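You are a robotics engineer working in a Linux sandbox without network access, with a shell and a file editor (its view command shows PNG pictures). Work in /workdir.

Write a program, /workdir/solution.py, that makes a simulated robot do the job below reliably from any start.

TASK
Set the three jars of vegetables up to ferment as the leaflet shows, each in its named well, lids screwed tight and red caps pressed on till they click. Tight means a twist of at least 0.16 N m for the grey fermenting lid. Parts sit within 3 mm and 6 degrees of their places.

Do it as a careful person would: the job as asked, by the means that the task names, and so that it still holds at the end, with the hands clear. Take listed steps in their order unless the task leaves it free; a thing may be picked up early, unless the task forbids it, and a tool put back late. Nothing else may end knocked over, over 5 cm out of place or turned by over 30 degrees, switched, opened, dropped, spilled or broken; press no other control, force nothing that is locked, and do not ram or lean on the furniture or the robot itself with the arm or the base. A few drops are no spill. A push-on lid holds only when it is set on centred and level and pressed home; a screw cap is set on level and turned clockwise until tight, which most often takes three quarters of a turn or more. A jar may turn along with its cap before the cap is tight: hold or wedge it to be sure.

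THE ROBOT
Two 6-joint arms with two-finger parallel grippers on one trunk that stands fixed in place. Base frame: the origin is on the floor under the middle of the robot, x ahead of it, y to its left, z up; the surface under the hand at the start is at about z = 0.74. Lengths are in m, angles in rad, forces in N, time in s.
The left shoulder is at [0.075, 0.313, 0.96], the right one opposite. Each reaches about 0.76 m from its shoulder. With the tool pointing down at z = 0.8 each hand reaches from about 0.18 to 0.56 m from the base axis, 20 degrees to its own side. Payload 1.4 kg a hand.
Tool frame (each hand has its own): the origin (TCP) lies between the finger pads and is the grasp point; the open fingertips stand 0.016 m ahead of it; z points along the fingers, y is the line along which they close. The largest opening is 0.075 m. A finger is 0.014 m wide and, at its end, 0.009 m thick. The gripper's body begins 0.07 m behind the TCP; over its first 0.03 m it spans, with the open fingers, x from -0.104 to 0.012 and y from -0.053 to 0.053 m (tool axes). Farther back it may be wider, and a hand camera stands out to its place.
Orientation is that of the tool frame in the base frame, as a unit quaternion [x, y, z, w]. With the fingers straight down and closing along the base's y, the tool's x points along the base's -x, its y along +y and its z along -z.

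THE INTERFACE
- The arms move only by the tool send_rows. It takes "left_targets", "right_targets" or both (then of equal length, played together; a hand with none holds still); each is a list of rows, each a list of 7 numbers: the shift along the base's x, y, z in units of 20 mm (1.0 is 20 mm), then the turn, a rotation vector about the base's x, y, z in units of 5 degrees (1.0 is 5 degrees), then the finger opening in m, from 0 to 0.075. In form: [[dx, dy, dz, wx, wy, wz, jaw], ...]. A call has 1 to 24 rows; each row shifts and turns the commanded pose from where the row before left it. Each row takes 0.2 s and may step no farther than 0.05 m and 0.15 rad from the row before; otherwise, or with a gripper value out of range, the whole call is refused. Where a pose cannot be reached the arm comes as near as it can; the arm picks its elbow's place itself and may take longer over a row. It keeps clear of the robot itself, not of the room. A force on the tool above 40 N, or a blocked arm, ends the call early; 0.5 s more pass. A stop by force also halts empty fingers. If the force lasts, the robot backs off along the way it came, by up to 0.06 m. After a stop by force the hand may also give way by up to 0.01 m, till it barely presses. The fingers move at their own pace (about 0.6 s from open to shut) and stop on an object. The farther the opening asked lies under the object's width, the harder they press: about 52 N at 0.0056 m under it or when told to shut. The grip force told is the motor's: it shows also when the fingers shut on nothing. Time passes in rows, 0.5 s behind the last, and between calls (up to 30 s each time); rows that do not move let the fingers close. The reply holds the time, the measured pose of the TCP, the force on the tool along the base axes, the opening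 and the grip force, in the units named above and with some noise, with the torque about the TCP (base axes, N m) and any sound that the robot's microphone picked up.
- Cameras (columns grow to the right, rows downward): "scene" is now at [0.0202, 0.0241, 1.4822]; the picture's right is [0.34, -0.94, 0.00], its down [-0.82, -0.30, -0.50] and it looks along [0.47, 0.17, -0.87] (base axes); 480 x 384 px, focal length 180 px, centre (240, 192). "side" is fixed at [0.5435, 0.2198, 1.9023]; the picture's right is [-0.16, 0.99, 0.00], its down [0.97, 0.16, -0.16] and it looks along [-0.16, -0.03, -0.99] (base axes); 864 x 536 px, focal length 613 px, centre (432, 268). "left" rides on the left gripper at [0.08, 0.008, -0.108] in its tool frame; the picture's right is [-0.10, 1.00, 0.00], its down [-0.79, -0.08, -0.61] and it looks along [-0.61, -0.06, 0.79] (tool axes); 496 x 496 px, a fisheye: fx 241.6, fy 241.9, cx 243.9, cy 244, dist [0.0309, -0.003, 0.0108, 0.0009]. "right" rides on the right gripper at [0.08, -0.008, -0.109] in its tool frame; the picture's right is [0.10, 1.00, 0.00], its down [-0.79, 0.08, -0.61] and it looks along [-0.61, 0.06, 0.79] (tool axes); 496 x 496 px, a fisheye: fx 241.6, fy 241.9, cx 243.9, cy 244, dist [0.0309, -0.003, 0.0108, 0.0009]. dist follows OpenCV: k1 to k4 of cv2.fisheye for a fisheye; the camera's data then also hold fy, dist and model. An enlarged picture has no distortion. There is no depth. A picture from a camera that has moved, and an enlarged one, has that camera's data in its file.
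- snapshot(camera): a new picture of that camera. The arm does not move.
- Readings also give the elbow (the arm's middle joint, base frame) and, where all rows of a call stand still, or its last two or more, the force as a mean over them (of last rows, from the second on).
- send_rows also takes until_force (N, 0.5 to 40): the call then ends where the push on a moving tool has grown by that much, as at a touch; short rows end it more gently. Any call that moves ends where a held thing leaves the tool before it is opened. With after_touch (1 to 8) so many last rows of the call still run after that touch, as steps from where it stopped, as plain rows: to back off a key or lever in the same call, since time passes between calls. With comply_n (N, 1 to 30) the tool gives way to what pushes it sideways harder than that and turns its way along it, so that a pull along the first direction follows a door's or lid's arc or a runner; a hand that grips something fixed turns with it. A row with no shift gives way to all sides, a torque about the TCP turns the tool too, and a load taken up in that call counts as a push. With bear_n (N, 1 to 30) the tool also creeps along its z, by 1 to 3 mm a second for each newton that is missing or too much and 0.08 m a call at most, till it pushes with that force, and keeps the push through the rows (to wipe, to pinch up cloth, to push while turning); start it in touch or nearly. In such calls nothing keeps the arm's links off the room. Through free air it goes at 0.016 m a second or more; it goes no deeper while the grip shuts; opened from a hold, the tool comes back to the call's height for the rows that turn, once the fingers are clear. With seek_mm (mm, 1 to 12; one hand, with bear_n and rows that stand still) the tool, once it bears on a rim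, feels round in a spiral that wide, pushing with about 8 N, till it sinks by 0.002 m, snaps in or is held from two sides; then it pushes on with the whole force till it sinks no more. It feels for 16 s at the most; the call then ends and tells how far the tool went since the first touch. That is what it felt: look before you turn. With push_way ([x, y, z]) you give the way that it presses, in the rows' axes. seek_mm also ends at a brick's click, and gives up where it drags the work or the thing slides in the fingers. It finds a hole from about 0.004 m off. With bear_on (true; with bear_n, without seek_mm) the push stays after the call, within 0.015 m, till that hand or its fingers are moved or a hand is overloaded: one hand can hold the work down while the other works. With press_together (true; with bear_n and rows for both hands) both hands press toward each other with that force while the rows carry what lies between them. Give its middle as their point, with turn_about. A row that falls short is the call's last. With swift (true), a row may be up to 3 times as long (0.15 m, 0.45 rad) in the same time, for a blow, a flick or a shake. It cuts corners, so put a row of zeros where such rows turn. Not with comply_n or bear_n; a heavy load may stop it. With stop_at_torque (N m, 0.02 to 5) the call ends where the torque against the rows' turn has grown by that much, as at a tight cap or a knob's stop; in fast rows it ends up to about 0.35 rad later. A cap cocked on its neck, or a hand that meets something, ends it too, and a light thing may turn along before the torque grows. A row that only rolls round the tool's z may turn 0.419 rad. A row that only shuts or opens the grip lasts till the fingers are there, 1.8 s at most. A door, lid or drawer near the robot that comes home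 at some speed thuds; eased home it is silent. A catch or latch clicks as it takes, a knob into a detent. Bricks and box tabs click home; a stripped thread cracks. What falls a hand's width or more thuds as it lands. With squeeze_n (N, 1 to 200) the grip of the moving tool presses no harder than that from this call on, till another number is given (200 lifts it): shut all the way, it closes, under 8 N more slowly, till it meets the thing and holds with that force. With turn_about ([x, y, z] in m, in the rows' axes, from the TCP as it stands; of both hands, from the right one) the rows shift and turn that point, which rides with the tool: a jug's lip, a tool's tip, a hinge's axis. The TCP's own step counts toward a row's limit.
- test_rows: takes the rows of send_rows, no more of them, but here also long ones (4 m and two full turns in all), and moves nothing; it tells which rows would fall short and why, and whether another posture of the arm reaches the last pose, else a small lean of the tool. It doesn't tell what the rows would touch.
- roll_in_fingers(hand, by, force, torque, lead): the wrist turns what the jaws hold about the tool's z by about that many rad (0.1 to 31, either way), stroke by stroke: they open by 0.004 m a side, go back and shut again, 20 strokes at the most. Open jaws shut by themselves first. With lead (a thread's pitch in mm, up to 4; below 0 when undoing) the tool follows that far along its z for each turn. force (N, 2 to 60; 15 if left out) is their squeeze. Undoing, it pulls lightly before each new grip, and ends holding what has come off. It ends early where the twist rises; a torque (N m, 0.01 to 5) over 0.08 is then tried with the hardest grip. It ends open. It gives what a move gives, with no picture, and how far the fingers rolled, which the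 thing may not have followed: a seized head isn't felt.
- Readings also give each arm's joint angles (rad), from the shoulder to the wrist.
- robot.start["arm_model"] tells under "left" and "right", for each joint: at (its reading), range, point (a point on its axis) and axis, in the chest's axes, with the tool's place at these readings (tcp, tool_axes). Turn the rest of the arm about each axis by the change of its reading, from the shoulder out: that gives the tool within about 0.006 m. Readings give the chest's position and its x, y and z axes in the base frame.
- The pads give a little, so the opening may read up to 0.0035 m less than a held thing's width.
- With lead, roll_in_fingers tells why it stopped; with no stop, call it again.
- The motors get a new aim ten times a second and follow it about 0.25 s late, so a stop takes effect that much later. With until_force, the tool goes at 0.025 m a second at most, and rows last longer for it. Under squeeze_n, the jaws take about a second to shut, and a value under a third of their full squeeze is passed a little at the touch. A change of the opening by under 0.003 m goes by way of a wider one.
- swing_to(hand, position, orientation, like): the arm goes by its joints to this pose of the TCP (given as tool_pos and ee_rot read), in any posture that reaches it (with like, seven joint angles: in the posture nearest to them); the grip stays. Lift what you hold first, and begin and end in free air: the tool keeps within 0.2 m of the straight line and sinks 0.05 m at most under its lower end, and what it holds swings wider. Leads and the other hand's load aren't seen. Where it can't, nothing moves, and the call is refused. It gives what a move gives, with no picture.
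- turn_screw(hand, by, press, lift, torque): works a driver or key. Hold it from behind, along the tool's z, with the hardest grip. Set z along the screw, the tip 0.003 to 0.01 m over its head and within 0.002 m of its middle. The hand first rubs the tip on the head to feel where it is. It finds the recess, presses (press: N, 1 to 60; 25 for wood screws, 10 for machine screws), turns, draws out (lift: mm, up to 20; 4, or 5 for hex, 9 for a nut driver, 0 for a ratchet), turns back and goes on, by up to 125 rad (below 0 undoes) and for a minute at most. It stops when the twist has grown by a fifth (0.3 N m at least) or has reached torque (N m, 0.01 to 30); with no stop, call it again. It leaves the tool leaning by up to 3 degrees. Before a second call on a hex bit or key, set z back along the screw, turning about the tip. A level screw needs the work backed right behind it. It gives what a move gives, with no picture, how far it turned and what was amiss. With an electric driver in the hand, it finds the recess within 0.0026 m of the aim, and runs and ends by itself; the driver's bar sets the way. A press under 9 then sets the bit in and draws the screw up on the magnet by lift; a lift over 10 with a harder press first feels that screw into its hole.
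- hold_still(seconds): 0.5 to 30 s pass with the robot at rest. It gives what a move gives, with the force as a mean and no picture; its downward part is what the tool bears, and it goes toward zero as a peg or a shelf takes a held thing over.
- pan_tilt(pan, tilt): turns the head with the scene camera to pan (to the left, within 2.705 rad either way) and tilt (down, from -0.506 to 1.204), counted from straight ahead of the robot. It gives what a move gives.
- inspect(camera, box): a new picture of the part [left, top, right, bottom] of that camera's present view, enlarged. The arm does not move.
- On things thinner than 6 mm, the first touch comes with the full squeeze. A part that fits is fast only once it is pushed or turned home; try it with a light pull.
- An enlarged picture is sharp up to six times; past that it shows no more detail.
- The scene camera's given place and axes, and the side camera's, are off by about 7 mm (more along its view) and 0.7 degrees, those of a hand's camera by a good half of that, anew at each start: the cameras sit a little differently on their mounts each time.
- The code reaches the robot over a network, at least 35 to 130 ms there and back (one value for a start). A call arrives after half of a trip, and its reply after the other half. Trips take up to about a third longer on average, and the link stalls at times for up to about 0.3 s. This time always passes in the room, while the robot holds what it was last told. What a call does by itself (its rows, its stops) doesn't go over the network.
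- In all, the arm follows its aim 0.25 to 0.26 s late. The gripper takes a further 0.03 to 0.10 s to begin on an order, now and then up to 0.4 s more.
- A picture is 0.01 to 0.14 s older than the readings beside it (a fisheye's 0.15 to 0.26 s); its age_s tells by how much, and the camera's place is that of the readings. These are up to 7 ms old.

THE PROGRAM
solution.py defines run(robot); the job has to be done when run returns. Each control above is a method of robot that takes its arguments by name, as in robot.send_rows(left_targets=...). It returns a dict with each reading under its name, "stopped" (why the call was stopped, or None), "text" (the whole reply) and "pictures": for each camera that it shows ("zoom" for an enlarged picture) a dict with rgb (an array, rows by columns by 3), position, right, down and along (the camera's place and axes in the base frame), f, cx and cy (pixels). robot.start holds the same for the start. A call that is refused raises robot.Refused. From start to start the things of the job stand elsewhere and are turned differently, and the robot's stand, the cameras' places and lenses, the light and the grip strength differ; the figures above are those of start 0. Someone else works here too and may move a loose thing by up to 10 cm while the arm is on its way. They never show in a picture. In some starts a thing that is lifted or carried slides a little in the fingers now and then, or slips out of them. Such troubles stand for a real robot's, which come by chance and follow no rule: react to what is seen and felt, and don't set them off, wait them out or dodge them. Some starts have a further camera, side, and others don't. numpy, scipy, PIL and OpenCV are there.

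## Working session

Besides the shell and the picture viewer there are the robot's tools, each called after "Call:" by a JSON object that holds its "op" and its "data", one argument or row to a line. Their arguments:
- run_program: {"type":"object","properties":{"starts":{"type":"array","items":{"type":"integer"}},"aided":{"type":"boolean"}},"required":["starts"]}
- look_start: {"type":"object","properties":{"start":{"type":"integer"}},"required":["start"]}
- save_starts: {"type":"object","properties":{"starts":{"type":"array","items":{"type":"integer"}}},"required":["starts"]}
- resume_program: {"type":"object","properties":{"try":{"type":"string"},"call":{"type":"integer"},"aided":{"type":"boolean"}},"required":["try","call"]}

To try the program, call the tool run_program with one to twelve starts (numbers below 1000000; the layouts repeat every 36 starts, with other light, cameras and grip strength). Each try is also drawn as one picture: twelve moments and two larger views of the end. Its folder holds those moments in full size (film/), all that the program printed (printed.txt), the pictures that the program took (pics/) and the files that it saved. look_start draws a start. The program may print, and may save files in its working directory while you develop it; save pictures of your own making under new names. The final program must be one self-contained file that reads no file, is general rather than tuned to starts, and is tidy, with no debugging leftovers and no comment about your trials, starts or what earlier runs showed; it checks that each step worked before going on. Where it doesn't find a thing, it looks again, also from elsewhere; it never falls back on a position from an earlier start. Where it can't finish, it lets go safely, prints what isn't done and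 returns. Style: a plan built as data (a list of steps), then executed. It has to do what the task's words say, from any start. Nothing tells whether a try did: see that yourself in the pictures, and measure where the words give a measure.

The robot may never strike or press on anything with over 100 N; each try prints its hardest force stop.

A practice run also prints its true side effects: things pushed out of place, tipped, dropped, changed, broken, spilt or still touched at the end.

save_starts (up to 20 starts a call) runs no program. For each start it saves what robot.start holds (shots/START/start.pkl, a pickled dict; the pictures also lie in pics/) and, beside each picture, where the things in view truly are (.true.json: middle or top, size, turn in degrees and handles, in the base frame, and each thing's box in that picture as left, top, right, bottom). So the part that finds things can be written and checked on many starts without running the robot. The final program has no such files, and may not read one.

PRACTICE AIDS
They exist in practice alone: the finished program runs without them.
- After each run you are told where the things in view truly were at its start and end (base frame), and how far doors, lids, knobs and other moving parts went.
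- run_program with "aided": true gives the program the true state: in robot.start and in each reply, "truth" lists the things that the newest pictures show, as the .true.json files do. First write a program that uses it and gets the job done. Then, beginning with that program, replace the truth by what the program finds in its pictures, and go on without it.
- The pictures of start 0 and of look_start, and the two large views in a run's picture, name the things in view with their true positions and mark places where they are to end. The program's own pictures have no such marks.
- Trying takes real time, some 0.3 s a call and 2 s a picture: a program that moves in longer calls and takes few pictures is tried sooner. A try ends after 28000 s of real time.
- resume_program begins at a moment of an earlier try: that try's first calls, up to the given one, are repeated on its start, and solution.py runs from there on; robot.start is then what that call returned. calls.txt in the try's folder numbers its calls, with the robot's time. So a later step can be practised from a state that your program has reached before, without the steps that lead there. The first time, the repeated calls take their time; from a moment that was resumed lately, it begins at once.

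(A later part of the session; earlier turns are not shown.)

```bash
cd /workdir/dev && cat src/60_planner.py
```

```text
# ---------------------------------------------------------------------------- planning

# Balls (x, y, z, radius) in mm that fill out a finger, and the rest of the hand with its camera.
FINGER_BALLS = ((3, 3.5, 12.5, 3.5), (-3, 3.5, 12.5, 3.5), (2.5, 4, 3, 4), (-6, 4, 3, 4), (-14, 4, 3, 4), (2, 4.5, -9, 4.5),
                (-11, 4.5, -9, 4.5), (-24, 4.5, -9, 4.5), (0, 7, -22, 7), (-19, 7, -22, 7), (-39, 6, -22, 6), (-3, 10, -36, 10),
                (-25, 10, -36, 10), (-47, 9, -36, 9), (-68, 7, -36, 7), (-7, 15, -52, 15), (-35, 15, -52, 15),
                (-64, 14, -54, 14), (-93, 12, -56, 12))
HAND_BALLS = (*((x, y, -74, 18) for x in (-88, -60, -32, -5) for y in (-38, -13, 13, 38)), (-44, 0, -110, 31), (-44, 0, -140, 31),
              (-44, 0, -175, 36), (5, 0, -122, 14), (30, 0, -122, 12), (55, 0, -122, 12), (83, 0, -123, 18))


def hand_balls(opening):
    """Centres and radii of the balls that fill out a hand, in its tool frame."""
    fingers, rest = np.array(FINGER_BALLS), np.array(HAND_BALLS) * MM
    centres = np.r_[on_finger(fingers[:, :3], opening, 1), on_finger(fingers[:, :3], opening, -1), rest[:, :3]]
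    return centres, np.r_[np.tile(fingers[:, 3] * MM, 2), rest[:, 3]]


def room_from_robot(side, points):
    """Distance from points to the shelf that carries the arms and to the foot of this arm."""
    x, y, z = np.moveaxis(points, -1, 0)
    shelf = np.stack([x - 0.172, abs(y) - 0.44, abs(z - 0.849) - 0.019], -1)
    foot = np.stack([np.hypot(x - ARM_FOOT[side][0], y - ARM_FOOT[side][1]) - 0.068, abs(z - 0.96) - 0.1], -1)
    return np.minimum(*(norm(over.clip(0), axis=-1) + over.max(-1).clip(None, 0) for over in (shelf, foot)))


@dataclass(frozen=True)
class Part:
    """How one kind of part is held and where it goes; heights are in the frame of what it goes onto."""
    kind: str
    onto: str
    width: float          # between the fingers
    grasp: float          # height of the grasp point on the part
    mouth: float          # where its foot first meets what it goes onto
    release: float        # where its foot is when it is pressed or let go
    seat: float           # where its foot ends up
    leeway: float         # how freely the hand may lean while it fits the part
    press: float          # force that seats it; none if it is let go just over its place
    wider: float          # how far the fingers open to let it go
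    play: tuple           # how closely it then sits: across and up in mm, tilt in degrees
    aside: float = 0.01   # how far from its base's axis it may be left
    slack: float = 0.02   # how much wider than the part the fingers come in
    short: float = 0.0    # how far the grasp point stays short of the part's axis
    low: bool = False     # whether it is held by its foot, for the other hand to take it over
    drags: bool = False   # whether it is not held at all, but drawn along under the shut fingertips
    endwise: bool = False  # whether the hand comes at it along the fingers, not from above
    askew: tuple = (0,)   # degrees by which the pads may meet it aslant, turning it as they shut
    rolls: tuple = (0, 14, -14)                # degrees that the hand may come round a part that lies
    tilts: tuple = tuple(range(-60, 81, 5))    # degrees between the fingers and its axis

    @property
    def opening(self):
        return 0.0 if self.drags else min(self.width + self.slack, WIDE_OPEN)

    @property
    def hover(self):
        """How far over its grasp the open hand is clear of the part."""
        return np.clip(SHAPES[self.kind].height - self.grasp, 0.016, 0.031 if self.low or self.endwise else None) + 0.024

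    def backed(self, tool, distance):
        """A grasping pose, drawn back the way that the hand comes."""
        return tool @ raised(np.eye(4), -distance) if self.endwise else raised(tool, distance)

    def held_at(self, heading, tilt, askew=0.0):
        """The tool's pose in the frame of the part that it holds."""
        axes = turn(np.multiply.outer(askew, [1, 0, 0])) @ pointing(0.0, tilt)
        return spin(heading) @ pose([-self.short, 0, self.grasp], axes) @ pose(-GRASP_POINT)


PARTS = {part.kind: part for part in (
    Part("jar", "well", 0.0573, 0.062, 0.0177, 0.0, 0.0, 40 * DEG, 4.0, 0.015, (1.2, 0.3, 0.2)),
    Part("weight", "jar", 0.0137, 0.025, 0.105, 0.076, 0.072, 20 * DEG, 0.0, 0.005, (1.0, 1.0, 1.0), 0.0009),
    Part("lid", "jar", 0.0594, 0.009, 0.105, 0.095, 0.092, 15 * DEG, 8.0, 0.015, (0.4, 1.0, 0.4)),
    Part("airlock", "lid", 0.0338, 0.054, 0.028, 0.015, 0.013, 18 * DEG, 15.0, 0.015, (0.5, 1.5, 1.0)),
    Part("float", "airlock", 0.021, 0.026, 0.068, 0.050, 0.025, 30 * DEG, 0.0, 0.008, (1.5, 1.0, 1.0), 0.003),
    Part("cap", "airlock", 0.0408, 0.0085, 0.068, 0.061, 0.059, 20 * DEG, 20.0, 0.015, (0.5, 1.5, 1.0)))}
# At the end of its reach, the arm takes a part high up and with the very tips, just to bring it nearer.
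FAR_GRIPS = [replace(PARTS[kind], **{"short": 0.005, "tilts": tuple(np.arange(40, 81, 1.5)), **grip}) for kind, grip in (
    ("jar", {"grasp": 0.078}), ("weight", {}), ("lid", {"width": 0.022, "grasp": 0.024}), ("float", {}), ("cap", {}),
    ("airlock", {"grasp": 0.067, "short": 0.006, "tilts": tuple(np.arange(50, 76, 0.75))}),
    ("airlock", {"grasp": 0.052, "short": -0.005, "slack": 0.03, "askew": (36, -36)}))]
# If the part lies, the arm takes it by the nearer end.
FOOT_FIRST, TOP_FIRST = tuple(range(110, 161, 3)), tuple(range(-70, -19, 3))
END_GRIPS = [replace(PARTS[kind], **{"endwise": True, "slack": 0.05, "askew": (0, 15, -15, 30, -30), **grip}) for kind, grip in (
    ("airlock", {"tilts": FOOT_FIRST, "grasp": 0.005, "width": 0.008, "slack": 0.015, "rolls": tuple(range(-48, 49, 12))}),
    ("airlock", {"tilts": TOP_FIRST, "grasp": 0.058}),
    ("float", {"tilts": FOOT_FIRST, "grasp": 0.012}), ("float", {"tilts": TOP_FIRST, "grasp": 0.018}))]
# Beyond that, it presses on a low part this far short of its axis and this high, and draws it along.
DRAG_POINTS = {"weight": (0.013, 0.0113), "lid": (0.021, 0.0153), "float": (0.0, 0.03), "cap": (0.011, 0.012)}
DRAG_PRESS = 3.0
LOW_GRIPS = {kind: replace(PARTS[kind], low=True, slack=0.013, tilts=(*range(-175, -69, 7), *range(70, 176, 7)), **grip)
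             for kind, grip in (("jar", {"grasp": 0.03}), ("weight", {"width": 0.041, "grasp": 0.005}), ("lid", {"grasp": 0.007}),
                                ("airlock", {"grasp": 0.028}), ("float", {"grasp": 0.007}), ("cap", {"grasp": 0.0035}))}
HAND = Shape(0.0, bodies=((45, -30, 17), (112, -215, -30)))
WINDOW_FRAME = 0.028   # how far it may stand out over the table's far edge
STANDOFF = 0.09        # from where a hand reaches for what the other one holds
THREAD_PITCH, TURN_STEP = 0.003, 0.09
TIGHT_TWIST = 0.3      # as read, with the wrist's own friction in it
WEDGING_PRESS = 30.0   # keeps a jar from turning with its lid
BEST_TILT = 14 * DEG


def tilt_and_heading(tool):
    """What pointing() would need to give these tool axes."""
    return np.arctan2(-tool[2, 0], -tool[2, 2]), np.arctan2(-tool[0, 1], tool[1, 1])


def is_far(thing):
    return min(norm((thing.middle - foot)[:2]) for foot in ARM_FOOT.values()) > 0.67


@dataclass
class Move:
    """One carrying of a part: by which arm, held how, and to which pose on the table, if not home."""
    cost: float
    arm: Arm
    thing: Thing
    part: Part
    grasp: np.ndarray
    place: np.ndarray = None


class Planner:
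    """Chooses grasps and ways that reach and keep clear of all that is known."""

    FAR = 0.06       # a gap that is wide enough for anything
    AWKWARD = 5.0    # a cost beyond which dragging is worth a thought

    def __init__(self, sight):
        self.sight, self.grudges = sight, []

    def obstacles(self, *but):
        return [(thing.shape, frame) for thing, frame in self.sight.placed()
                if thing not in but and thing.kind != "well" and not thing.in_hand()]

    def obstacles_later(self, thing):
        """What will stand in the way when it is a thing's turn."""
        kinds = list(PARTS)[:list(PARTS).index(thing.kind) + 1]
        obstacles = self.obstacles(thing, *(other for kind in kinds[:-1] for other in self.sight.all(kind)))
        for well in self.sight.all("well"):
            frames = {"well": well.frame}
            for kind in kinds:
                frames[kind] = raised(frames[PARTS[kind].onto], PARTS[kind].seat)
                obstacles.append((SHAPES[kind], frames[kind]))
        return obstacles

    def gaps(self, arm, joints, opening, obstacles, load=None, press=0.0):
        """The least room round hand, arm and load at each of these joints; the robot must be clear of the command, too."""
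        links, tool = arm.links_at(joints)
        balls, sizes = hand_balls(opening)
        load = np.zeros((0, 3)) if load is None else load
        centres = np.r_[balls, load]
        commands = [joints, joints + arm.straining(joints, press)] if press else [joints]
        from_robot = room_from_robot(arm.side, carry(chain(arm.side, np.array(commands))[2], centres)).min(0) - 0.005
        motor = links[:, 4] + 0.06 * chain(arm.side, joints)[1][:, 4]
        forearm = np.linspace(links[:, 3], links[:, 2], 7, axis=1)
        centres = np.concatenate([carry(tool, centres), motor[:, None], forearm], 1)
        radii = np.r_[sizes, np.zeros(len(load)), np.full(8, 0.037)]
        at_tips = np.r_[balls[:, 2] > 0, np.zeros(len(load) + 8)]
        far_edge = self.sight.table[np.argsort(self.sight.table[:, 0])[2:]]
        over = centres[..., 2] - TABLE_Z - radii
        wall = np.interp(centres[..., 1], *far_edge[np.argsort(far_edge[:, 1])].T[::-1]) - centres[..., 0]
        wall -= np.interp(over, [0.05, 0.08], [-0.01, WINDOW_FRAME])
        room = np.minimum(over + 0.008 * at_tips * (over > 0), wall - radii).clip(None, self.FAR)
        room[:, :-8] = np.minimum(room[:, :-8], from_robot - radii[:-8])
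        for shape, frame in obstacles:
            hull = carry(frame, hull_of(shape))
            low, high = hull.min(0) - self.FAR, hull.max(0) + self.FAR
            near = (centres[..., 2] < high[2]) & (abs(centres[..., 0] - (low[0] + high[0]) / 2) < (high[0] - low[0]) / 2) \
                & (abs(centres[..., 1] - (low[1] + high[1]) / 2) < (high[1] - low[1]) / 2)
            distance = shape_distance(shape, carry(inverse(frame), centres[near])) - radii[np.nonzero(near)[1]]
            room[near] = np.minimum(room[near], distance)
        return room.min(1)

    def costs(self, arm, tools, heights, opening, obstacles, fold=0.0, press=0.0, backed=raised):
        """What it costs to have the tool at these poses and these heights over them; inf where it can't.

        An arm whose elbow folds by less than fold is unsteady.
        """
        joints = arm.joints_for(backed(tools[..., None, :, :], heights))
        room = joint_room(joints).min(-1)
        cost = 6 * (0.15 - room).clip(0) + 0.12 * abs(joints[..., 0, 4:]).sum(-1)
        cost += 10 * (fold + FOREARM_BEND - joints[..., 0, 2]).clip(0) ** 2
        if press:
            cost += 6 * (0.03 - joint_room(joints[..., 0, :] + arm.straining(joints[..., 0, :], press))).clip(0)
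        for side, tool in self.grudges:
            apart = norm((tools - tool)[..., :3, :] * [[1.3, 1.3, 1.3, 30], [1.3, 1.3, 1.3, 30], [1.3, 1.3, 1.3, 0]], axis=(-2, -1))
            cost += 2.0 * np.exp(-apart ** 2) * (side == arm.side)
        cost[room < 0] = np.inf
        able = np.isfinite(cost)
        if able.any():
            gap = self.gaps(arm, joints[able].reshape(-1, 6), opening, obstacles, press=press).reshape(-1, len(heights)).min(1)
            cost[able] += np.where(gap > 1.5 * MM, 1.5 * (1 - gap / 0.012).clip(0) ** 2, np.inf)
        return cost

    @staticmethod
    def headings(arm, frame, rolls=(0,)):
        """Headings round a part, in its frame, from which the fingers close about level."""
        if abs(frame[2, 2]) < 0.94:
            return np.arctan2(frame[2, 1], frame[2, 0]) + np.radians(grid([0, 180], rolls).sum(1))
        away = frame[:3, :3].T @ (frame[:3, 3] - ARM_FOOT[arm.side]) * frame[2, 2]
        return np.arctan2(away[1], away[0]) + np.radians([0, 7, -7, *range(15, 136, 15), *range(-15, -136, -15)])

    def grasps(self, arm, thing, frame, part=None, tilts=None, obstacles=None):
        """For each tilt, the cost and the grasp that are best to take a thing from this pose or leave it there."""
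        part = part or PARTS[thing.kind]
        tilts, askew = (np.radians(part.tilts), np.radians(part.askew)) if tilts is None else (tilts, np.zeros(1))
        heading, askew = grid(self.headings(arm, frame, part.rolls), askew).T
        grasps, heights = part.held_at(heading, tilts[:, None], askew), np.linspace(0, part.hover, 3)
        obstacles = (obstacles or self.obstacles(thing)) + [(thing.shape, frame)] * part.endwise
        cost = self.costs(arm, frame @ grasps, heights, part.opening, obstacles, 0.65, backed=part.backed)
        cost += 2 * abs((frame @ grasps)[..., 2, 1]) + 4 * askew ** 2
        best = np.arange(len(tilts)), cost.argmin(1)
        leans = np.arcsin(np.clip(-(frame @ grasps[best])[:, 2, 0], -1, 1))
        return cost[best] + ((leans - BEST_TILT) / (70 * DEG)) ** 2, grasps[best]

    def deepened(self, move):
        """A grasp with the very tips, moved on toward the part's axis as far as the arm will stretch and there is room."""
        grasps = pose(np.linspace(0, -1, 13)[:, None] * carry(move.grasp, GRASP_POINT) * [1, 1, 0]) @ move.grasp
        joints = move.arm.joints_for(move.thing.frame @ grasps[1:])
        gaps = self.gaps(move.arm, joints, move.part.opening, self.obstacles(move.thing))
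        return grasps[((joint_room(joints) > -0.025) & (gaps > MM)).cumprod().sum()]

    def fittings(self, arm, thing, base, tilts=None):
        """For each tilt, the cost and the grasp that are best to fit a part onto its base."""
        part = PARTS[thing.kind]
        tilts = np.radians(part.tilts) if tilts is None else tilts
        grasps = part.held_at(self.headings(arm, base.frame)[None], tilts[:, None])
        low = max(part.release, part.mouth - part.grasp + 0.014)
        heights = np.array([low, (low + part.mouth) / 2 + 0.012, part.mouth + 0.025])
        opening = min(part.width + 0.012, WIDE_OPEN)
        cost = self.costs(arm, base.frame @ grasps, heights, opening, self.obstacles(thing), 1.0, part.press)
        best = np.arange(len(tilts)), cost.argmin(1)
        return cost[best] + ((tilts - BEST_TILT) / part.leeway) ** 2, grasps[best]

    def ease(self, arm, joints, lid):
        """How far a hand on a lid is from a joint's end, a stretched elbow or a neighbour; it is steady above zero."""
        room = np.minimum(joint_room(joints), joint_room(joints + arm.straining(joints, WEDGING_PRESS)) + 0.03)
        gaps = self.gaps(arm, joints, WIDE_OPEN, self.obstacles(lid), press=WEDGING_PRESS)
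        return np.min([3 * (room - 0.08), joints[:, 2] - FOREARM_BEND - 0.65, 100 * (gaps - 0.003)], 0)
< truncated lines 241-248 >
...grasps).reshape(-1, 6), lid).reshape(len(tilts), -1)
        level = min(max(ease[:, first:first + 7].min(1).max() for first in range(len(headings) - 6)), 0.0)
        if level < -0.35:
            raise Trouble("there is no room to turn the lid")
        widths = np.stack([(ease[:, first:] >= level).cumprod(1).sum(1) for first in range(len(headings))], 1)
        merit = widths * (1 - abs(tilts[:, None] - BEST_TILT))
        return grasps.reshape(-1, 4, 4)[merit.argmax()], level

    def free_spots(self, thing, taker, giver, obstacles, tilt=0.0):
        """Free spots of the table, those first that the taker and the giver, leaning so, reach most easily."""
        spots = self.sight.table_points(0.015, 0.05)
        away = [(spots - ARM_FOOT[arm.side]) * [1, 1, 0] for arm in (taker, giver)]
        before = spots - 0.15 * unit(away[1]) + (0.08 * np.cos(tilt) - 0.03) * UP
        room, camera_room = np.min([shape_distance(shape, carry(inverse(frame), np.r_[spots + 0.01 * UP, before]))
                                    for shape, frame in obstacles], 0).reshape(2, -1)
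        room -= thing.shape.bodies[-1][0] * MM
        cost = 25 * (0.07 - room).clip(0) + 6 * (abs(norm(away[0], axis=1) - 0.41) - 0.07).clip(0)
        cost += 3 * (abs(norm(away[1], axis=1) - 0.4 - 0.15 * tilt) - 0.08).clip(0)
        cost += 60 * (0.035 - camera_room).clip(0) * (tilt > 0.7)
        cost += 10 * (0.28 - spots[:, 0]).clip(0) + 0.5 * norm(spots - thing.middle, axis=1)
        chosen = []
        for index in np.argsort(cost):
            if room[index] > 0.022 and len(chosen) < 8 and all(norm(spots[index] - spot) > 0.05 for spot in chosen):
                chosen.append(spots[index])
        return chosen

    def relays(self, giver, thing, part, picks, taker, onward=0.0, later=()):
        """Moves that take a thing, with these costs and grasps, to spots where the taker can get it."""
        easiest = picks[1][picks[0].argmin()]
        if any(part.askew):
            yield Move(picks[0].min() + 4, giver, thing, part, easiest)
            return
        tilt = tilt_and_heading(easiest)[0]
        for spot in self.free_spots(thing, taker, giver, self.obstacles(thing) + list(later), tilt):
            again = (self.grasps(taker, thing, pose(spot), obstacles=later)[0] + onward).min()
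            there = picks[0] + self.grasps(giver, thing, pose(spot), part)[0]
            yield Move(there.min() + again, giver, thing, part, picks[1][there.argmin()], pose(spot))

    @staticmethod
    def takeovers(holding, part):
        """Grasps that take a part from a hand that holds it so, and what their closeness to that hand costs."""
        usual = PARTS[part.kind]
        grasps = usual.held_at(*grid(np.arange(0, 360, 30) * DEG, np.array([0, 15, 30]) * DEG).T)
        (held, radii), (coming, _) = hand_balls(part.opening), hand_balls(usual.opening)
        coming = carry(raised(grasps[:, None], np.array([0, 0.012, 0.03])), coming)
        gaps = (norm(coming[..., None, :] - carry(holding, held), axis=-1) - radii - radii[:, None]).min((1, 2, 3))
        return np.where(gaps > 2 * MM, 3 * (1 - gaps / 0.012).clip(0) ** 2, np.inf), grasps

    def meeting(self, giver, taker):
        """A pose in the air for the part that the giver holds, and the grasp with which the taker gets it there."""
        holding, obstacles = inverse(giver.held.frame) @ giver.frame, self.obstacles()
        closeness, grasps = self.takeovers(holding, giver.part)
        toward = np.sign(ARM_FOOT[taker.side][1]) * np.radians([60, 90, 120, 150])
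        heading, tilt, twirl = grid(toward, np.radians([30, 60, 90, 120]), np.arange(0, 360, 30) * DEG).T
        axes = spin(heading) @ pose(axes=turn(tilt[:, None] * [0, 1, 0])) @ spin(twirl)
        frames = (pose(grid([0.3, 0.38], [-0.1, 0, 0.1], [0.94, 1.0, 1.07]))[:, None] @ axes).reshape(-1, 4, 4)
        giving = joint_room(giver.joints_for(frames @ holding))
        frames, giving = frames[giving > 0.1], giving[giving > 0.1]
        ways = raised(grasps[:, None], np.array([0, STANDOFF]))
        room = np.minimum(joint_room(taker.joints_for(frames[:, None, None] @ ways)).min(-1), giving[:, None])
        which, way = np.unravel_index(np.argsort(closeness - 3 * room, axis=None)[:400], room.shape)
        cost = closeness[way] + self.costs(giver, frames[which] @ holding, np.array([-0.03, 0]), giver.part.opening, obstacles, 0.8)
        cost += self.costs(taker, frames[which, None] @ ways[way], np.array([-0.03, 0]), WIDE_OPEN, obstacles, 0.8).mean(1)
        if not np.isfinite(cost).any():
            raise Trouble(f"the hands cannot meet round the {giver.held.kind}")
        return frames[which[cost.argmin()]], grasps[way[cost.argmin()]]

    def rescue(self, arm, thing):
        """The move that takes a fallen part up by its foot, for the other hand to take it over."""
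        part = LOW_GRIPS[thing.kind]
        cost, grasps = self.grasps(arm, thing, thing.frame, part)
        cost += [self.takeovers(grasp, part)[0].min() if np.isfinite(able) else 0 for able, grasp in zip(cost, grasps)]
        return Move(cost.min() + 3, arm, thing, part, grasps[cost.argmin()])

    def drag(self, arm, thing):
        """The move that draws a part nearer under the shut fingertips of a hand on its side; one that lies, lengthwise."""
        frame, obstacles = thing.frame, self.obstacles(thing)
        outward = spin(np.arctan2(*(thing.middle - ARM_FOOT[arm.side])[1::-1]))
        if lean(frame) < 1:
            short, height = DRAG_POINTS[thing.kind]
            touch = pose(frame[:3, 3]) @ outward @ pose([-short, 0, height + 0.008])
            angles = np.arange(-50, 51, 25) * DEG
        else:
            radius, bottom, top = np.array(thing.shape.bodies[-1]) * MM
            touch = pose(carry(frame, (bottom + top) / 2 * UP) + (radius + 0.008) * UP) @ outward
            along = (inverse(outward) @ frame)[:2, 2]
            angles = [np.arctan2(*(along * np.sign(along[0]))[::-1])]
        heading, tilt, roll = grid(np.arange(-32, 33, 8), np.arange(46, 79, 2), [-90, -75, -60, -45, 45, 60, 75, 90]).T * DEG
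        tools = touch @ pose(axes=pointing(heading, tilt)) @ spin(roll) @ pose(-GRASP_POINT)
        cost = self.costs(arm, tools, np.array([-0.006, 0.02, 0.04]), 0.0, obstacles, 0.8)
        tools, cost = tools[np.argsort(cost)[:60]], np.sort(cost)[:60]
        length, angle = grid([0.03, 0.05, 0.07], angles).T
        ways = carry(outward, -length[:, None] * np.c_[np.cos(angle), np.sin(angle), 0 * angle])
        stages = np.linspace(ways / 5, ways, 5, axis=1)
        swept = carry(frame, hull_of(thing.shape)) + stages[:, :, None]
        room = np.min([shape_distance(shape, carry(inverse(at), swept)).min(2) for shape, at in obstacles], 0)
        ends = np.where(room.min(1) > 0.004, 40 * (0.035 - room[:, -1]).clip(0) + abs(angle), np.inf)
        ends += 30 * (norm((thing.middle + ways - ARM_FOOT[arm.side])[:, :2], axis=1) - 0.63).clip(0)
        on_the_way = self.costs(arm, pose(stages)[:, :, None] @ tools, np.array([-0.006, 0.04]), 0.0, obstacles)
        cost = cost + ends[:, None] + on_the_way.max(1)
        way, tool = np.unravel_index(cost.argmin(), cost.shape)
        part = replace(PARTS[thing.kind], grasp=thing.shape.height, drags=True)
        return Move(cost.min() + 4, arm, thing, part, inverse(frame) @ tools[tool], pose(ways[way]) @ frame)

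    def drags(self, things):
        """The moves that draw those of these things nearer which are far from both arms."""
        return [self.drag(arm, thing) for thing in things for arm in self.sight.arms.values()
                if is_far(thing) and (thing.kind in DRAG_POINTS if lean(thing.frame) < 1 else thing.kind in ("airlock", "float"))
                and lean(thing.frame) < 1.75]

    def picks(self, thing, obstacles=None):
        """For each arm and each grip that may suit a thing: the costs and the grasps to take it."""
        found, part = {}, PARTS[thing.kind]
        for arm in self.sight.arms.values() if lean(thing.frame) < 1.75 else ():
            found[arm, thing, part] = self.grasps(arm, thing, thing.frame, part, None, obstacles)
            for grip in FAR_GRIPS if lean(thing.frame) < 1 else END_GRIPS:
                if grip.kind == thing.kind and found[arm, thing, part][0].min() > 2.0:
                    cost, grasps = self.grasps(arm, thing, thing.frame, grip, None, obstacles)
                    found[arm, thing, grip] = cost + 0.7, grasps
        return found

    def clearings(self, thing):
        """The moves that take away a loose part which keeps the hands from a thing."""
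        loose = [other for other in self.sight.things if other.is_loose()]
        for (arm, _, grip), (cost, grasps) in self.picks(thing, self.obstacles(*loose)).items():
            tool = thing.frame @ grasps[[cost.argmin()]]
            for other in loose if np.isfinite(cost.min()) else ():
                if other is not thing and np.isinf(self.costs(arm, tool, np.zeros(1), grip.opening, [(other.shape, other.frame)])):
                    for way, pick in self.picks(other).items():
                        yield from self.relays(*way, pick, self.sight.arms["left"], cost.min() + 4)

    def best_move(self, things, base):
        """The easiest next move toward having one of these like things on the base."""
        arms, part = list(self.sight.arms.values()), PARTS[things[0].kind]
        fits = {arm: self.fittings(arm, things[0], base) for arm in arms}
        taker = min(arms, key=lambda arm: fits[arm][0].min())
        if things[0].parent is base:
            cost, grasps = fits[taker]
            return Move(cost.min(), taker, things[0], part, grasps[cost.argmin()])
        picks = {way: pick for thing in things for way, pick in self.picks(thing).items()}
        moves = [self.rescue(arm, thing) for thing in things for arm in arms if lean(thing.frame) > 1]
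        for (arm, thing, grip), (cost, grasps) in picks.items():
            if grip is part:
                both = cost + fits[arm][0]
                moves.append(Move(both.min(), arm, thing, part, grasps[both.argmin()]))
        onward = fits[taker][0] + 1.0 + 0.6 * (part.kind == "airlock")
        for way, pick in sorted(picks.items(), key=lambda entry: entry[1][0].min()):
            if pick[0].min() + onward.min() < min(move.cost for move in moves):
                moves += self.relays(*way, pick, taker, onward)
        if min(move.cost for move in moves) > self.AWKWARD:
            moves += self.drags(things)
        if min(move.cost for move in moves) == np.inf:
            moves += [move for thing in things for move in self.clearings(thing)]
        return min(moves, key=lambda move: move.cost)

    def way_out(self, thing):
        """A move that takes a thing from where it is far off or the growing stacks would hem it in, if it needs one."""
        arms, later = list(self.sight.arms.values()), self.obstacles_later(thing)
        places = pose(0.009 * np.array(ring(1, 0, 4))) @ thing.frame
        hemmed, place = max(((min(self.grasps(arm, thing, place, obstacles=later)[0].min() for arm in arms), place)
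                             for place in places), key=lambda entry: entry[0])
        now = min(self.grasps(arm, thing, place)[0].min() for arm in arms)
        if hemmed < 1.6 or now + 0.8 >= hemmed and not is_far(thing):
            return None
        moves = [move for way, pick in self.picks(thing).items() if pick[0].min() < hemmed - 0.8
                 for move in self.relays(*way, pick, self.sight.arms["left"], later=later)]
        waiting = [cost.min() for cost, _ in self.picks(thing, later).values()]
        if min([move.cost for move in moves] + waiting, default=np.inf) > self.AWKWARD:
            moves += self.drags([thing])
        return min((move for move in moves if move.cost < hemmed), key=lambda move: move.cost, default=None)

    def viewpoint(self, point, arms):
        """One of these arms and a pose of its tool from which the hand's camera looks down on a point of the table."""
        best = np.inf, None, None
        for arm in arms:
            tilts = np.radians([15, 25, 5, 35, 45, -5, -15])
            tools = pose(point, pointing(self.headings(arm, pose(point))[None], tilts[:, None])) @ pose(-0.2 * UP)
            cost = self.costs(arm, tools, np.array([-0.02, 0.0]), WIDE_OPEN, self.obstacles(), 0.5) + abs(tilts[:, None] - BEST_TILT)
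            best = min(best, (cost.min(), arm, tools.reshape(-1, 4, 4)[cost.argmin()]), key=lambda choice: choice[0])
        return best[1:]

    def route(self, arm, goal, tolerance=0.016):
        """Corners of a way to these joints that keeps clear, rising and drawing in as needed."""
        obstacles, opening, load = self.obstacles(), max(arm.opening, arm.jaw), None
        for other in self.sight.arms.values():
            if other is not arm and not other.parked:
                obstacles += [(HAND, other.frame)] + ([(other.held.shape, other.held.frame)] if other.held else [])
        if arm.held:
            load = carry(inverse(arm.frame) @ arm.held.frame, hull_of(arm.held.shape))
        ends = np.array([arm.joints, goal])
        end_gaps = self.gaps(arm, ends, opening, obstacles, load)
        end_tools = arm.links_at(ends)[1]
        wanted = 0.022 + (0.0 if arm.side in self.sight.aimed else 0.03)

        def lack(start, end):
            joints = np.linspace(start, end, int(abs(end - start).max() / 0.035) + 3)
            tools = arm.links_at(joints)[1]
            gone = norm(tools[:, None, :3, 3] - end_tools[:, :3, 3], axis=2)
            need = np.minimum((end_gaps - 0.002 + 0.2 * gone).min(1), wanted)
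            spill = 0.0
            if arm.held and arm.held.kind == "jar":
                seat = inverse(arm.frame) @ arm.held.frame
                spill = 0.1 * (lean(tools @ seat).max() - lean(end_tools @ seat).max() - 0.2)
            return max((need - self.gaps(arm, joints, opening, obstacles, load)).max(), spill, 0.0)

        def lifts(end, tool):
            inward = unit((ARM_FOOT[arm.side] - tool[:3, 3]) * [1, 1, 0])
            steps = grid([0.03, 0.06, 0.1, 0.14, 0.19], [0, 0.05, 0.1, 0.17]) @ np.array([UP, inward])
            joints = arm.joints_for(pose(steps) @ tool)
            able = joint_room(joints) > 0.02
            return [(0.0, 0.0, end)] + [(lack(end, lift), norm(step), lift) for lift, step in zip(joints[able], steps[able])]

        pairs = itertools.product(*(lifts(end, tool) for end, tool in zip(ends, end_tools)))
        best = np.inf, None
        for up, down in sorted(pairs, key=lambda pair: 50 * max(pair[0][0], pair[1][0]) + pair[0][1] + pair[1][1]):
            if max(up[0], down[0]) < best[0]:
                best = min(best, (max(up[0], down[0], lack(up[2], down[2])), [up[2], down[2], goal]), key=lambda way: way[0])
            if best[0] < 0.001:
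                break
        if best[0] > tolerance:
            raise Hindered(f"the {arm.side} arm finds no clear way")
        return best[1]
```

```bash
cd /workdir/dev && sed -n '/STEP lid for the kraut/,/STEP lid for the beet/p' ../runs/053_start705/log.txt | cut -c1-230; ls *.py | xargs grep -l "undump" | head -30; grep -l "resume\|robot.start" /tmp/*.py 2>/dev/null | head
```

```text
STEP lid for the kraut  try 0 call 197 cpu 72 wall 499
PICK lid left at[391.0 591.4 753.6] cost 0.03 tilt 15 short 0.0 place False
  drv 199 l n24 at[388.1 591.0 804.2] miss[-1.0 1.8 1.5] F[-0.8 -0.5 0.7] Tz -0.04 w 74.9  
  look 200 lid:0.96 
  look 201 lid:0.90[-0.2 -0.0 0.1]  lid-true[-0.0 -0.6 -0.4] lean 0.1/0
  drv 202 l n2 at[389.0 587.7 801.6] miss[-0.2 -1.6 -0.6] F[0.2 0.8 1.5] Tz 0.02 w 74.9  
  drv 203 l n7 at[390.2 589.4 760.7] miss[1.1 0.2 -0.6] F[-0.7 -0.6 1.2] Tz -0.00 w 74.9  
  look 204 lid:0.87[-0.1 0.9 -0.1]  lid-true[-0.0 -0.6 -0.4] lean 0.1/0
  drv 205 l n1 at[388.6 588.4 758.2] miss[-0.6 -0.9 -1.2] F[0.3 -0.4 1.9] Tz 0.02 w 74.9  
  grip 206 (0.0,) -> 57.6 f 56.2 moved[-0.2 -0.2 -0.4]
  drv 207 l n5 at[388.6 587.7 781.4] miss[0.3 -0.5 -1.4] F[-0.6 -0.5 -1.7] Tz -0.02 w 57.6  
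  drv 208 l n18 at[441.2 361.0 898.2] miss[0.3 -1.0 -0.1] F[0.0 -0.1 1.5] Tz -0.04 w 57.6  
  look 209 sta:0.85 lid:0.83 wei:0.78 wei:0.79 flo:1.00 wei:0.62 flo:0.99 lid:0.82 jar:0.55 jar:0.79 wel:0.90 wel:0.87 jar:0.75 wel:0.68 air:0.49 
  look 210 jar:0.84[-2.3 -0.2 0.7] lid:0.87[0.2 0.2 -0.0]  jar-true[1.2 0.6 1.0] lean 0.1/0 lid*-true[1.2 0.9 -0.1] lean 0.3/0
  drv 211 l n5 at[438.1 362.9 877.1] miss[-1.4 1.2 -1.1] F[0.4 -0.9 0.7] Tz -0.02 w 57.6  
  look 212 jar:0.95[-1.5 0.0 -0.3] lid:0.91[-0.1 0.0 0.1]  jar-true[1.0 0.6 1.0] lean 0.2/0 lid*-true[1.9 0.3 0.1] lean 0.5/1
  drv 213 l n1 at[439.6 362.1 878.0] miss[0.3 0.6 -0.3] F[0.9 -0.2 -0.7] Tz 0.00 w 57.6  
  drv 214 l n3 at[440.3 361.1 867.9] miss[0.5 -0.4 0.6] F[-2.0 -0.1 -0.1] Tz -0.01 w 57.6 p0  foot 849.1 true 442 363 863 -175 2 jar 442 362 802 86 0
  drv 215 l n6 at[440.5 361.7 865.4] miss[1.2 0.0 1.1] F[2.5 0.1 0.4] Tz 0.01 w 57.6 p0  foot 846.6 true 442 362 860 -175 0 jar 442 363 803 86 0
  drv 216 l n3 at[440.0 361.5 864.1] miss[-0.6 -0.2 -1.3] F[-4.0 0.0 4.7] Tz 0.01 w 57.6 p8  foot 845.3 true 442 362 860 -175 0 jar 442 363 803 86 0
  drv 217 l n1 at[440.4 361.8 865.2] miss[0.4 0.3 1.1] F[-2.4 -0.6 -1.4] Tz -0.01 w 57.6 p0  foot 846.4 true 442 362 860 -175 0 jar 442 363 803 86 0
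  drv 218 l n11 at[439.9 363.9 861.9] miss[-0.9 -1.1 -2.3] F[-2.3 0.5 14.1] Tz 0.06 w 57.6 p14  foot 843.1 true 442 362 860 135 0 jar 442 363 803 85 0
  drv 219 l n11 at[442.7 364.5 861.5] miss[-1.0 -2.2 -2.1] F[-1.4 1.7 13.1] Tz 0.04 w 57.6 p14  foot 842.7 true 442 362 859 83 0 jar 442 363 803 85 0
  drv 220 l n3 at[443.3 365.0 861.2] miss[-1.1 -1.7 -2.3] F[-0.8 0.2 13.9] Tz 0.06 w 57.6 p14  foot 842.4 true 442 362 859 73 0 jar 442 363 803 84 0
  drv 221 l n3 at[444.2 365.1 863.5] miss[-0.2 -1.6 0.1] F[0.5 -0.3 -2.2] Tz 0.05 w 57.6 p0  foot 844.8 true 442 362 859 72 0 jar 442 363 803 84 0
  grip 222 (0.075,) -> 74.7 f 0.1 moved[0.5 2.2 0.6]
  drv 224 l n43 at[444.1 359.2 864.6] miss[-0.5 0.6 0.2] F[-2.6 1.1 0.4] Tz -0.05 w 74.7  
  look 225 lid:0.80[-0.0 -0.0 -0.0]  lid-true[1.0 -0.0 -0.3] lean 0.3/0
  grip 226 (0.0,) -> 58.2 f 56.2 moved[0.7 -0.9 -0.2]
  drv 227 l n1 at[444.8 358.8 864.6] miss[0.2 0.0 0.1] F[-3.3 -0.3 -2.0] Tz -0.06 w 58.2 p0  foot 844.9 true 442 363 859 72 0 jar 442 363 802 84 0
  drv 228 l n11 at[441.1 358.7 862.6] miss[0.1 -0.8 -1.7] F[1.8 0.9 12.2] Tz 0.04 w 58.2 p14  foot 842.8 true 442 363 858 22 0 jar 442 363 802 84 0
  drv 229 l n11 at[439.4 361.6 861.9] miss[0.2 -1.1 -1.9] F[-0.9 0.3 10.1] Tz 0.06 w 58.2 p14  foot 842.2 true 442 362 858 -30 0 jar 442 362 803 83 0
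  drv 230 l n11 at[440.1 364.8 861.0] miss[-0.4 -1.3 -2.4] F[0.0 0.1 14.4] Tz 0.08 w 58.2 p14  foot 841.3 true 442 362 857 -81 0 jar 442 362 803 83 0
  drv 231 l n10 at[442.5 365.7 860.9] miss[-1.1 -1.5 -2.1] F[0.2 -0.2 13.1] Tz 0.06 w 58.2 p14  foot 841.2 true 442 362 857 -128 0 jar 442 362 803 82 0
  drv 232 l n3 at[443.1 366.3 863.4] miss[-0.5 -0.9 0.4] F[1.6 0.7 -2.5] Tz 0.01 w 58.2 p0  foot 843.7 true 442 362 857 -128 0 jar 442 362 803 82 0
  grip 233 (0.075,) -> 74.6 f 0.0 moved[0.8 1.1 0.5]
  drv 235 l n42 at[443.5 358.6 862.9] miss[-0.3 -0.5 -0.5] F[-3.1 -0.3 0.0] Tz -0.07 w 74.6  
  look 236 lid:0.82[-0.0 0.0 -0.3]  lid-true[1.1 -0.5 0.1] lean 0.3/0
  grip 237 (0.0,) -> 58.3 f 56.1 moved[0.7 -0.8 -0.3]
  drv 238 l n1 at[444.9 358.3 864.2] miss[0.9 -0.5 0.5] F[-4.4 0.5 -3.6] Tz -0.01 w 58.3 p0  foot 843.7 true 443 362 857 -128 0 jar 443 362 803 82 0
  drv 239 l n6 at[440.5 357.6 859.0] miss[-2.7 -0.4 -4.7] F[1.5 0.5 25.4] Tz 0.11 w 58.3 p30  foot 838.5 true 442 362 856 -153 0 jar 442 362 802 82 0
  drv 240 l n6 at[438.1 357.0 858.1] miss[-3.5 -1.6 -5.3] F[0.7 -0.8 25.9] Tz 0.30 w 58.3 p30  foot 837.6 true 441 361 856 -178 0 jar 441 361 802 76 0
  drv 241 l n6 at[437.3 358.0 857.4] miss[-3.1 -1.7 -5.7] F[0.5 -0.2 26.6] Tz 0.40 w 58.3 p30  foot 836.8 true 441 361 856 157 0 jar 441 361 802 58 0
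  drv 242 l n3 at[441.0 358.7 863.4] miss[0.7 -1.0 0.3] F[-0.8 -0.1 -4.1] Tz 0.01 w 58.3 p0  foot 842.9 true 442 361 856 155 0 jar 441 361 803 55 0
  grip 243 (0.0744,) -> 74.3 f 0.0 moved[-0.3 -0.6 0.3]
  drv 244 l n9 at[441.1 357.3 916.6] miss[0.4 -0.8 0.2] F[1.0 -0.3 -1.6] Tz 0.00 w 74.3  
  look 245 jar:0.96[0.0 -0.2 1.1] lid:0.88[-0.2 -0.2 -0.2]  jar-true[1.7 -0.2 1.0] lean 0.2/0 lid-true[1.7 -0.2 -0.2] lean 0.2/0
STEP lid for the beet  try 0 call 245 cpu 78 wall 598
code028.py
code029.py
code030.py
code031.py
code032.py
code033.py
code034.py
code035.py
code036.py
code038.py
code039.py
code040.py
code041.py
code042.py
code043.py
code044.py
code053.py
harness.py
harness_old.py
probe.py
r1.py
rp.py
w29.py
w30.py
w37.py
```

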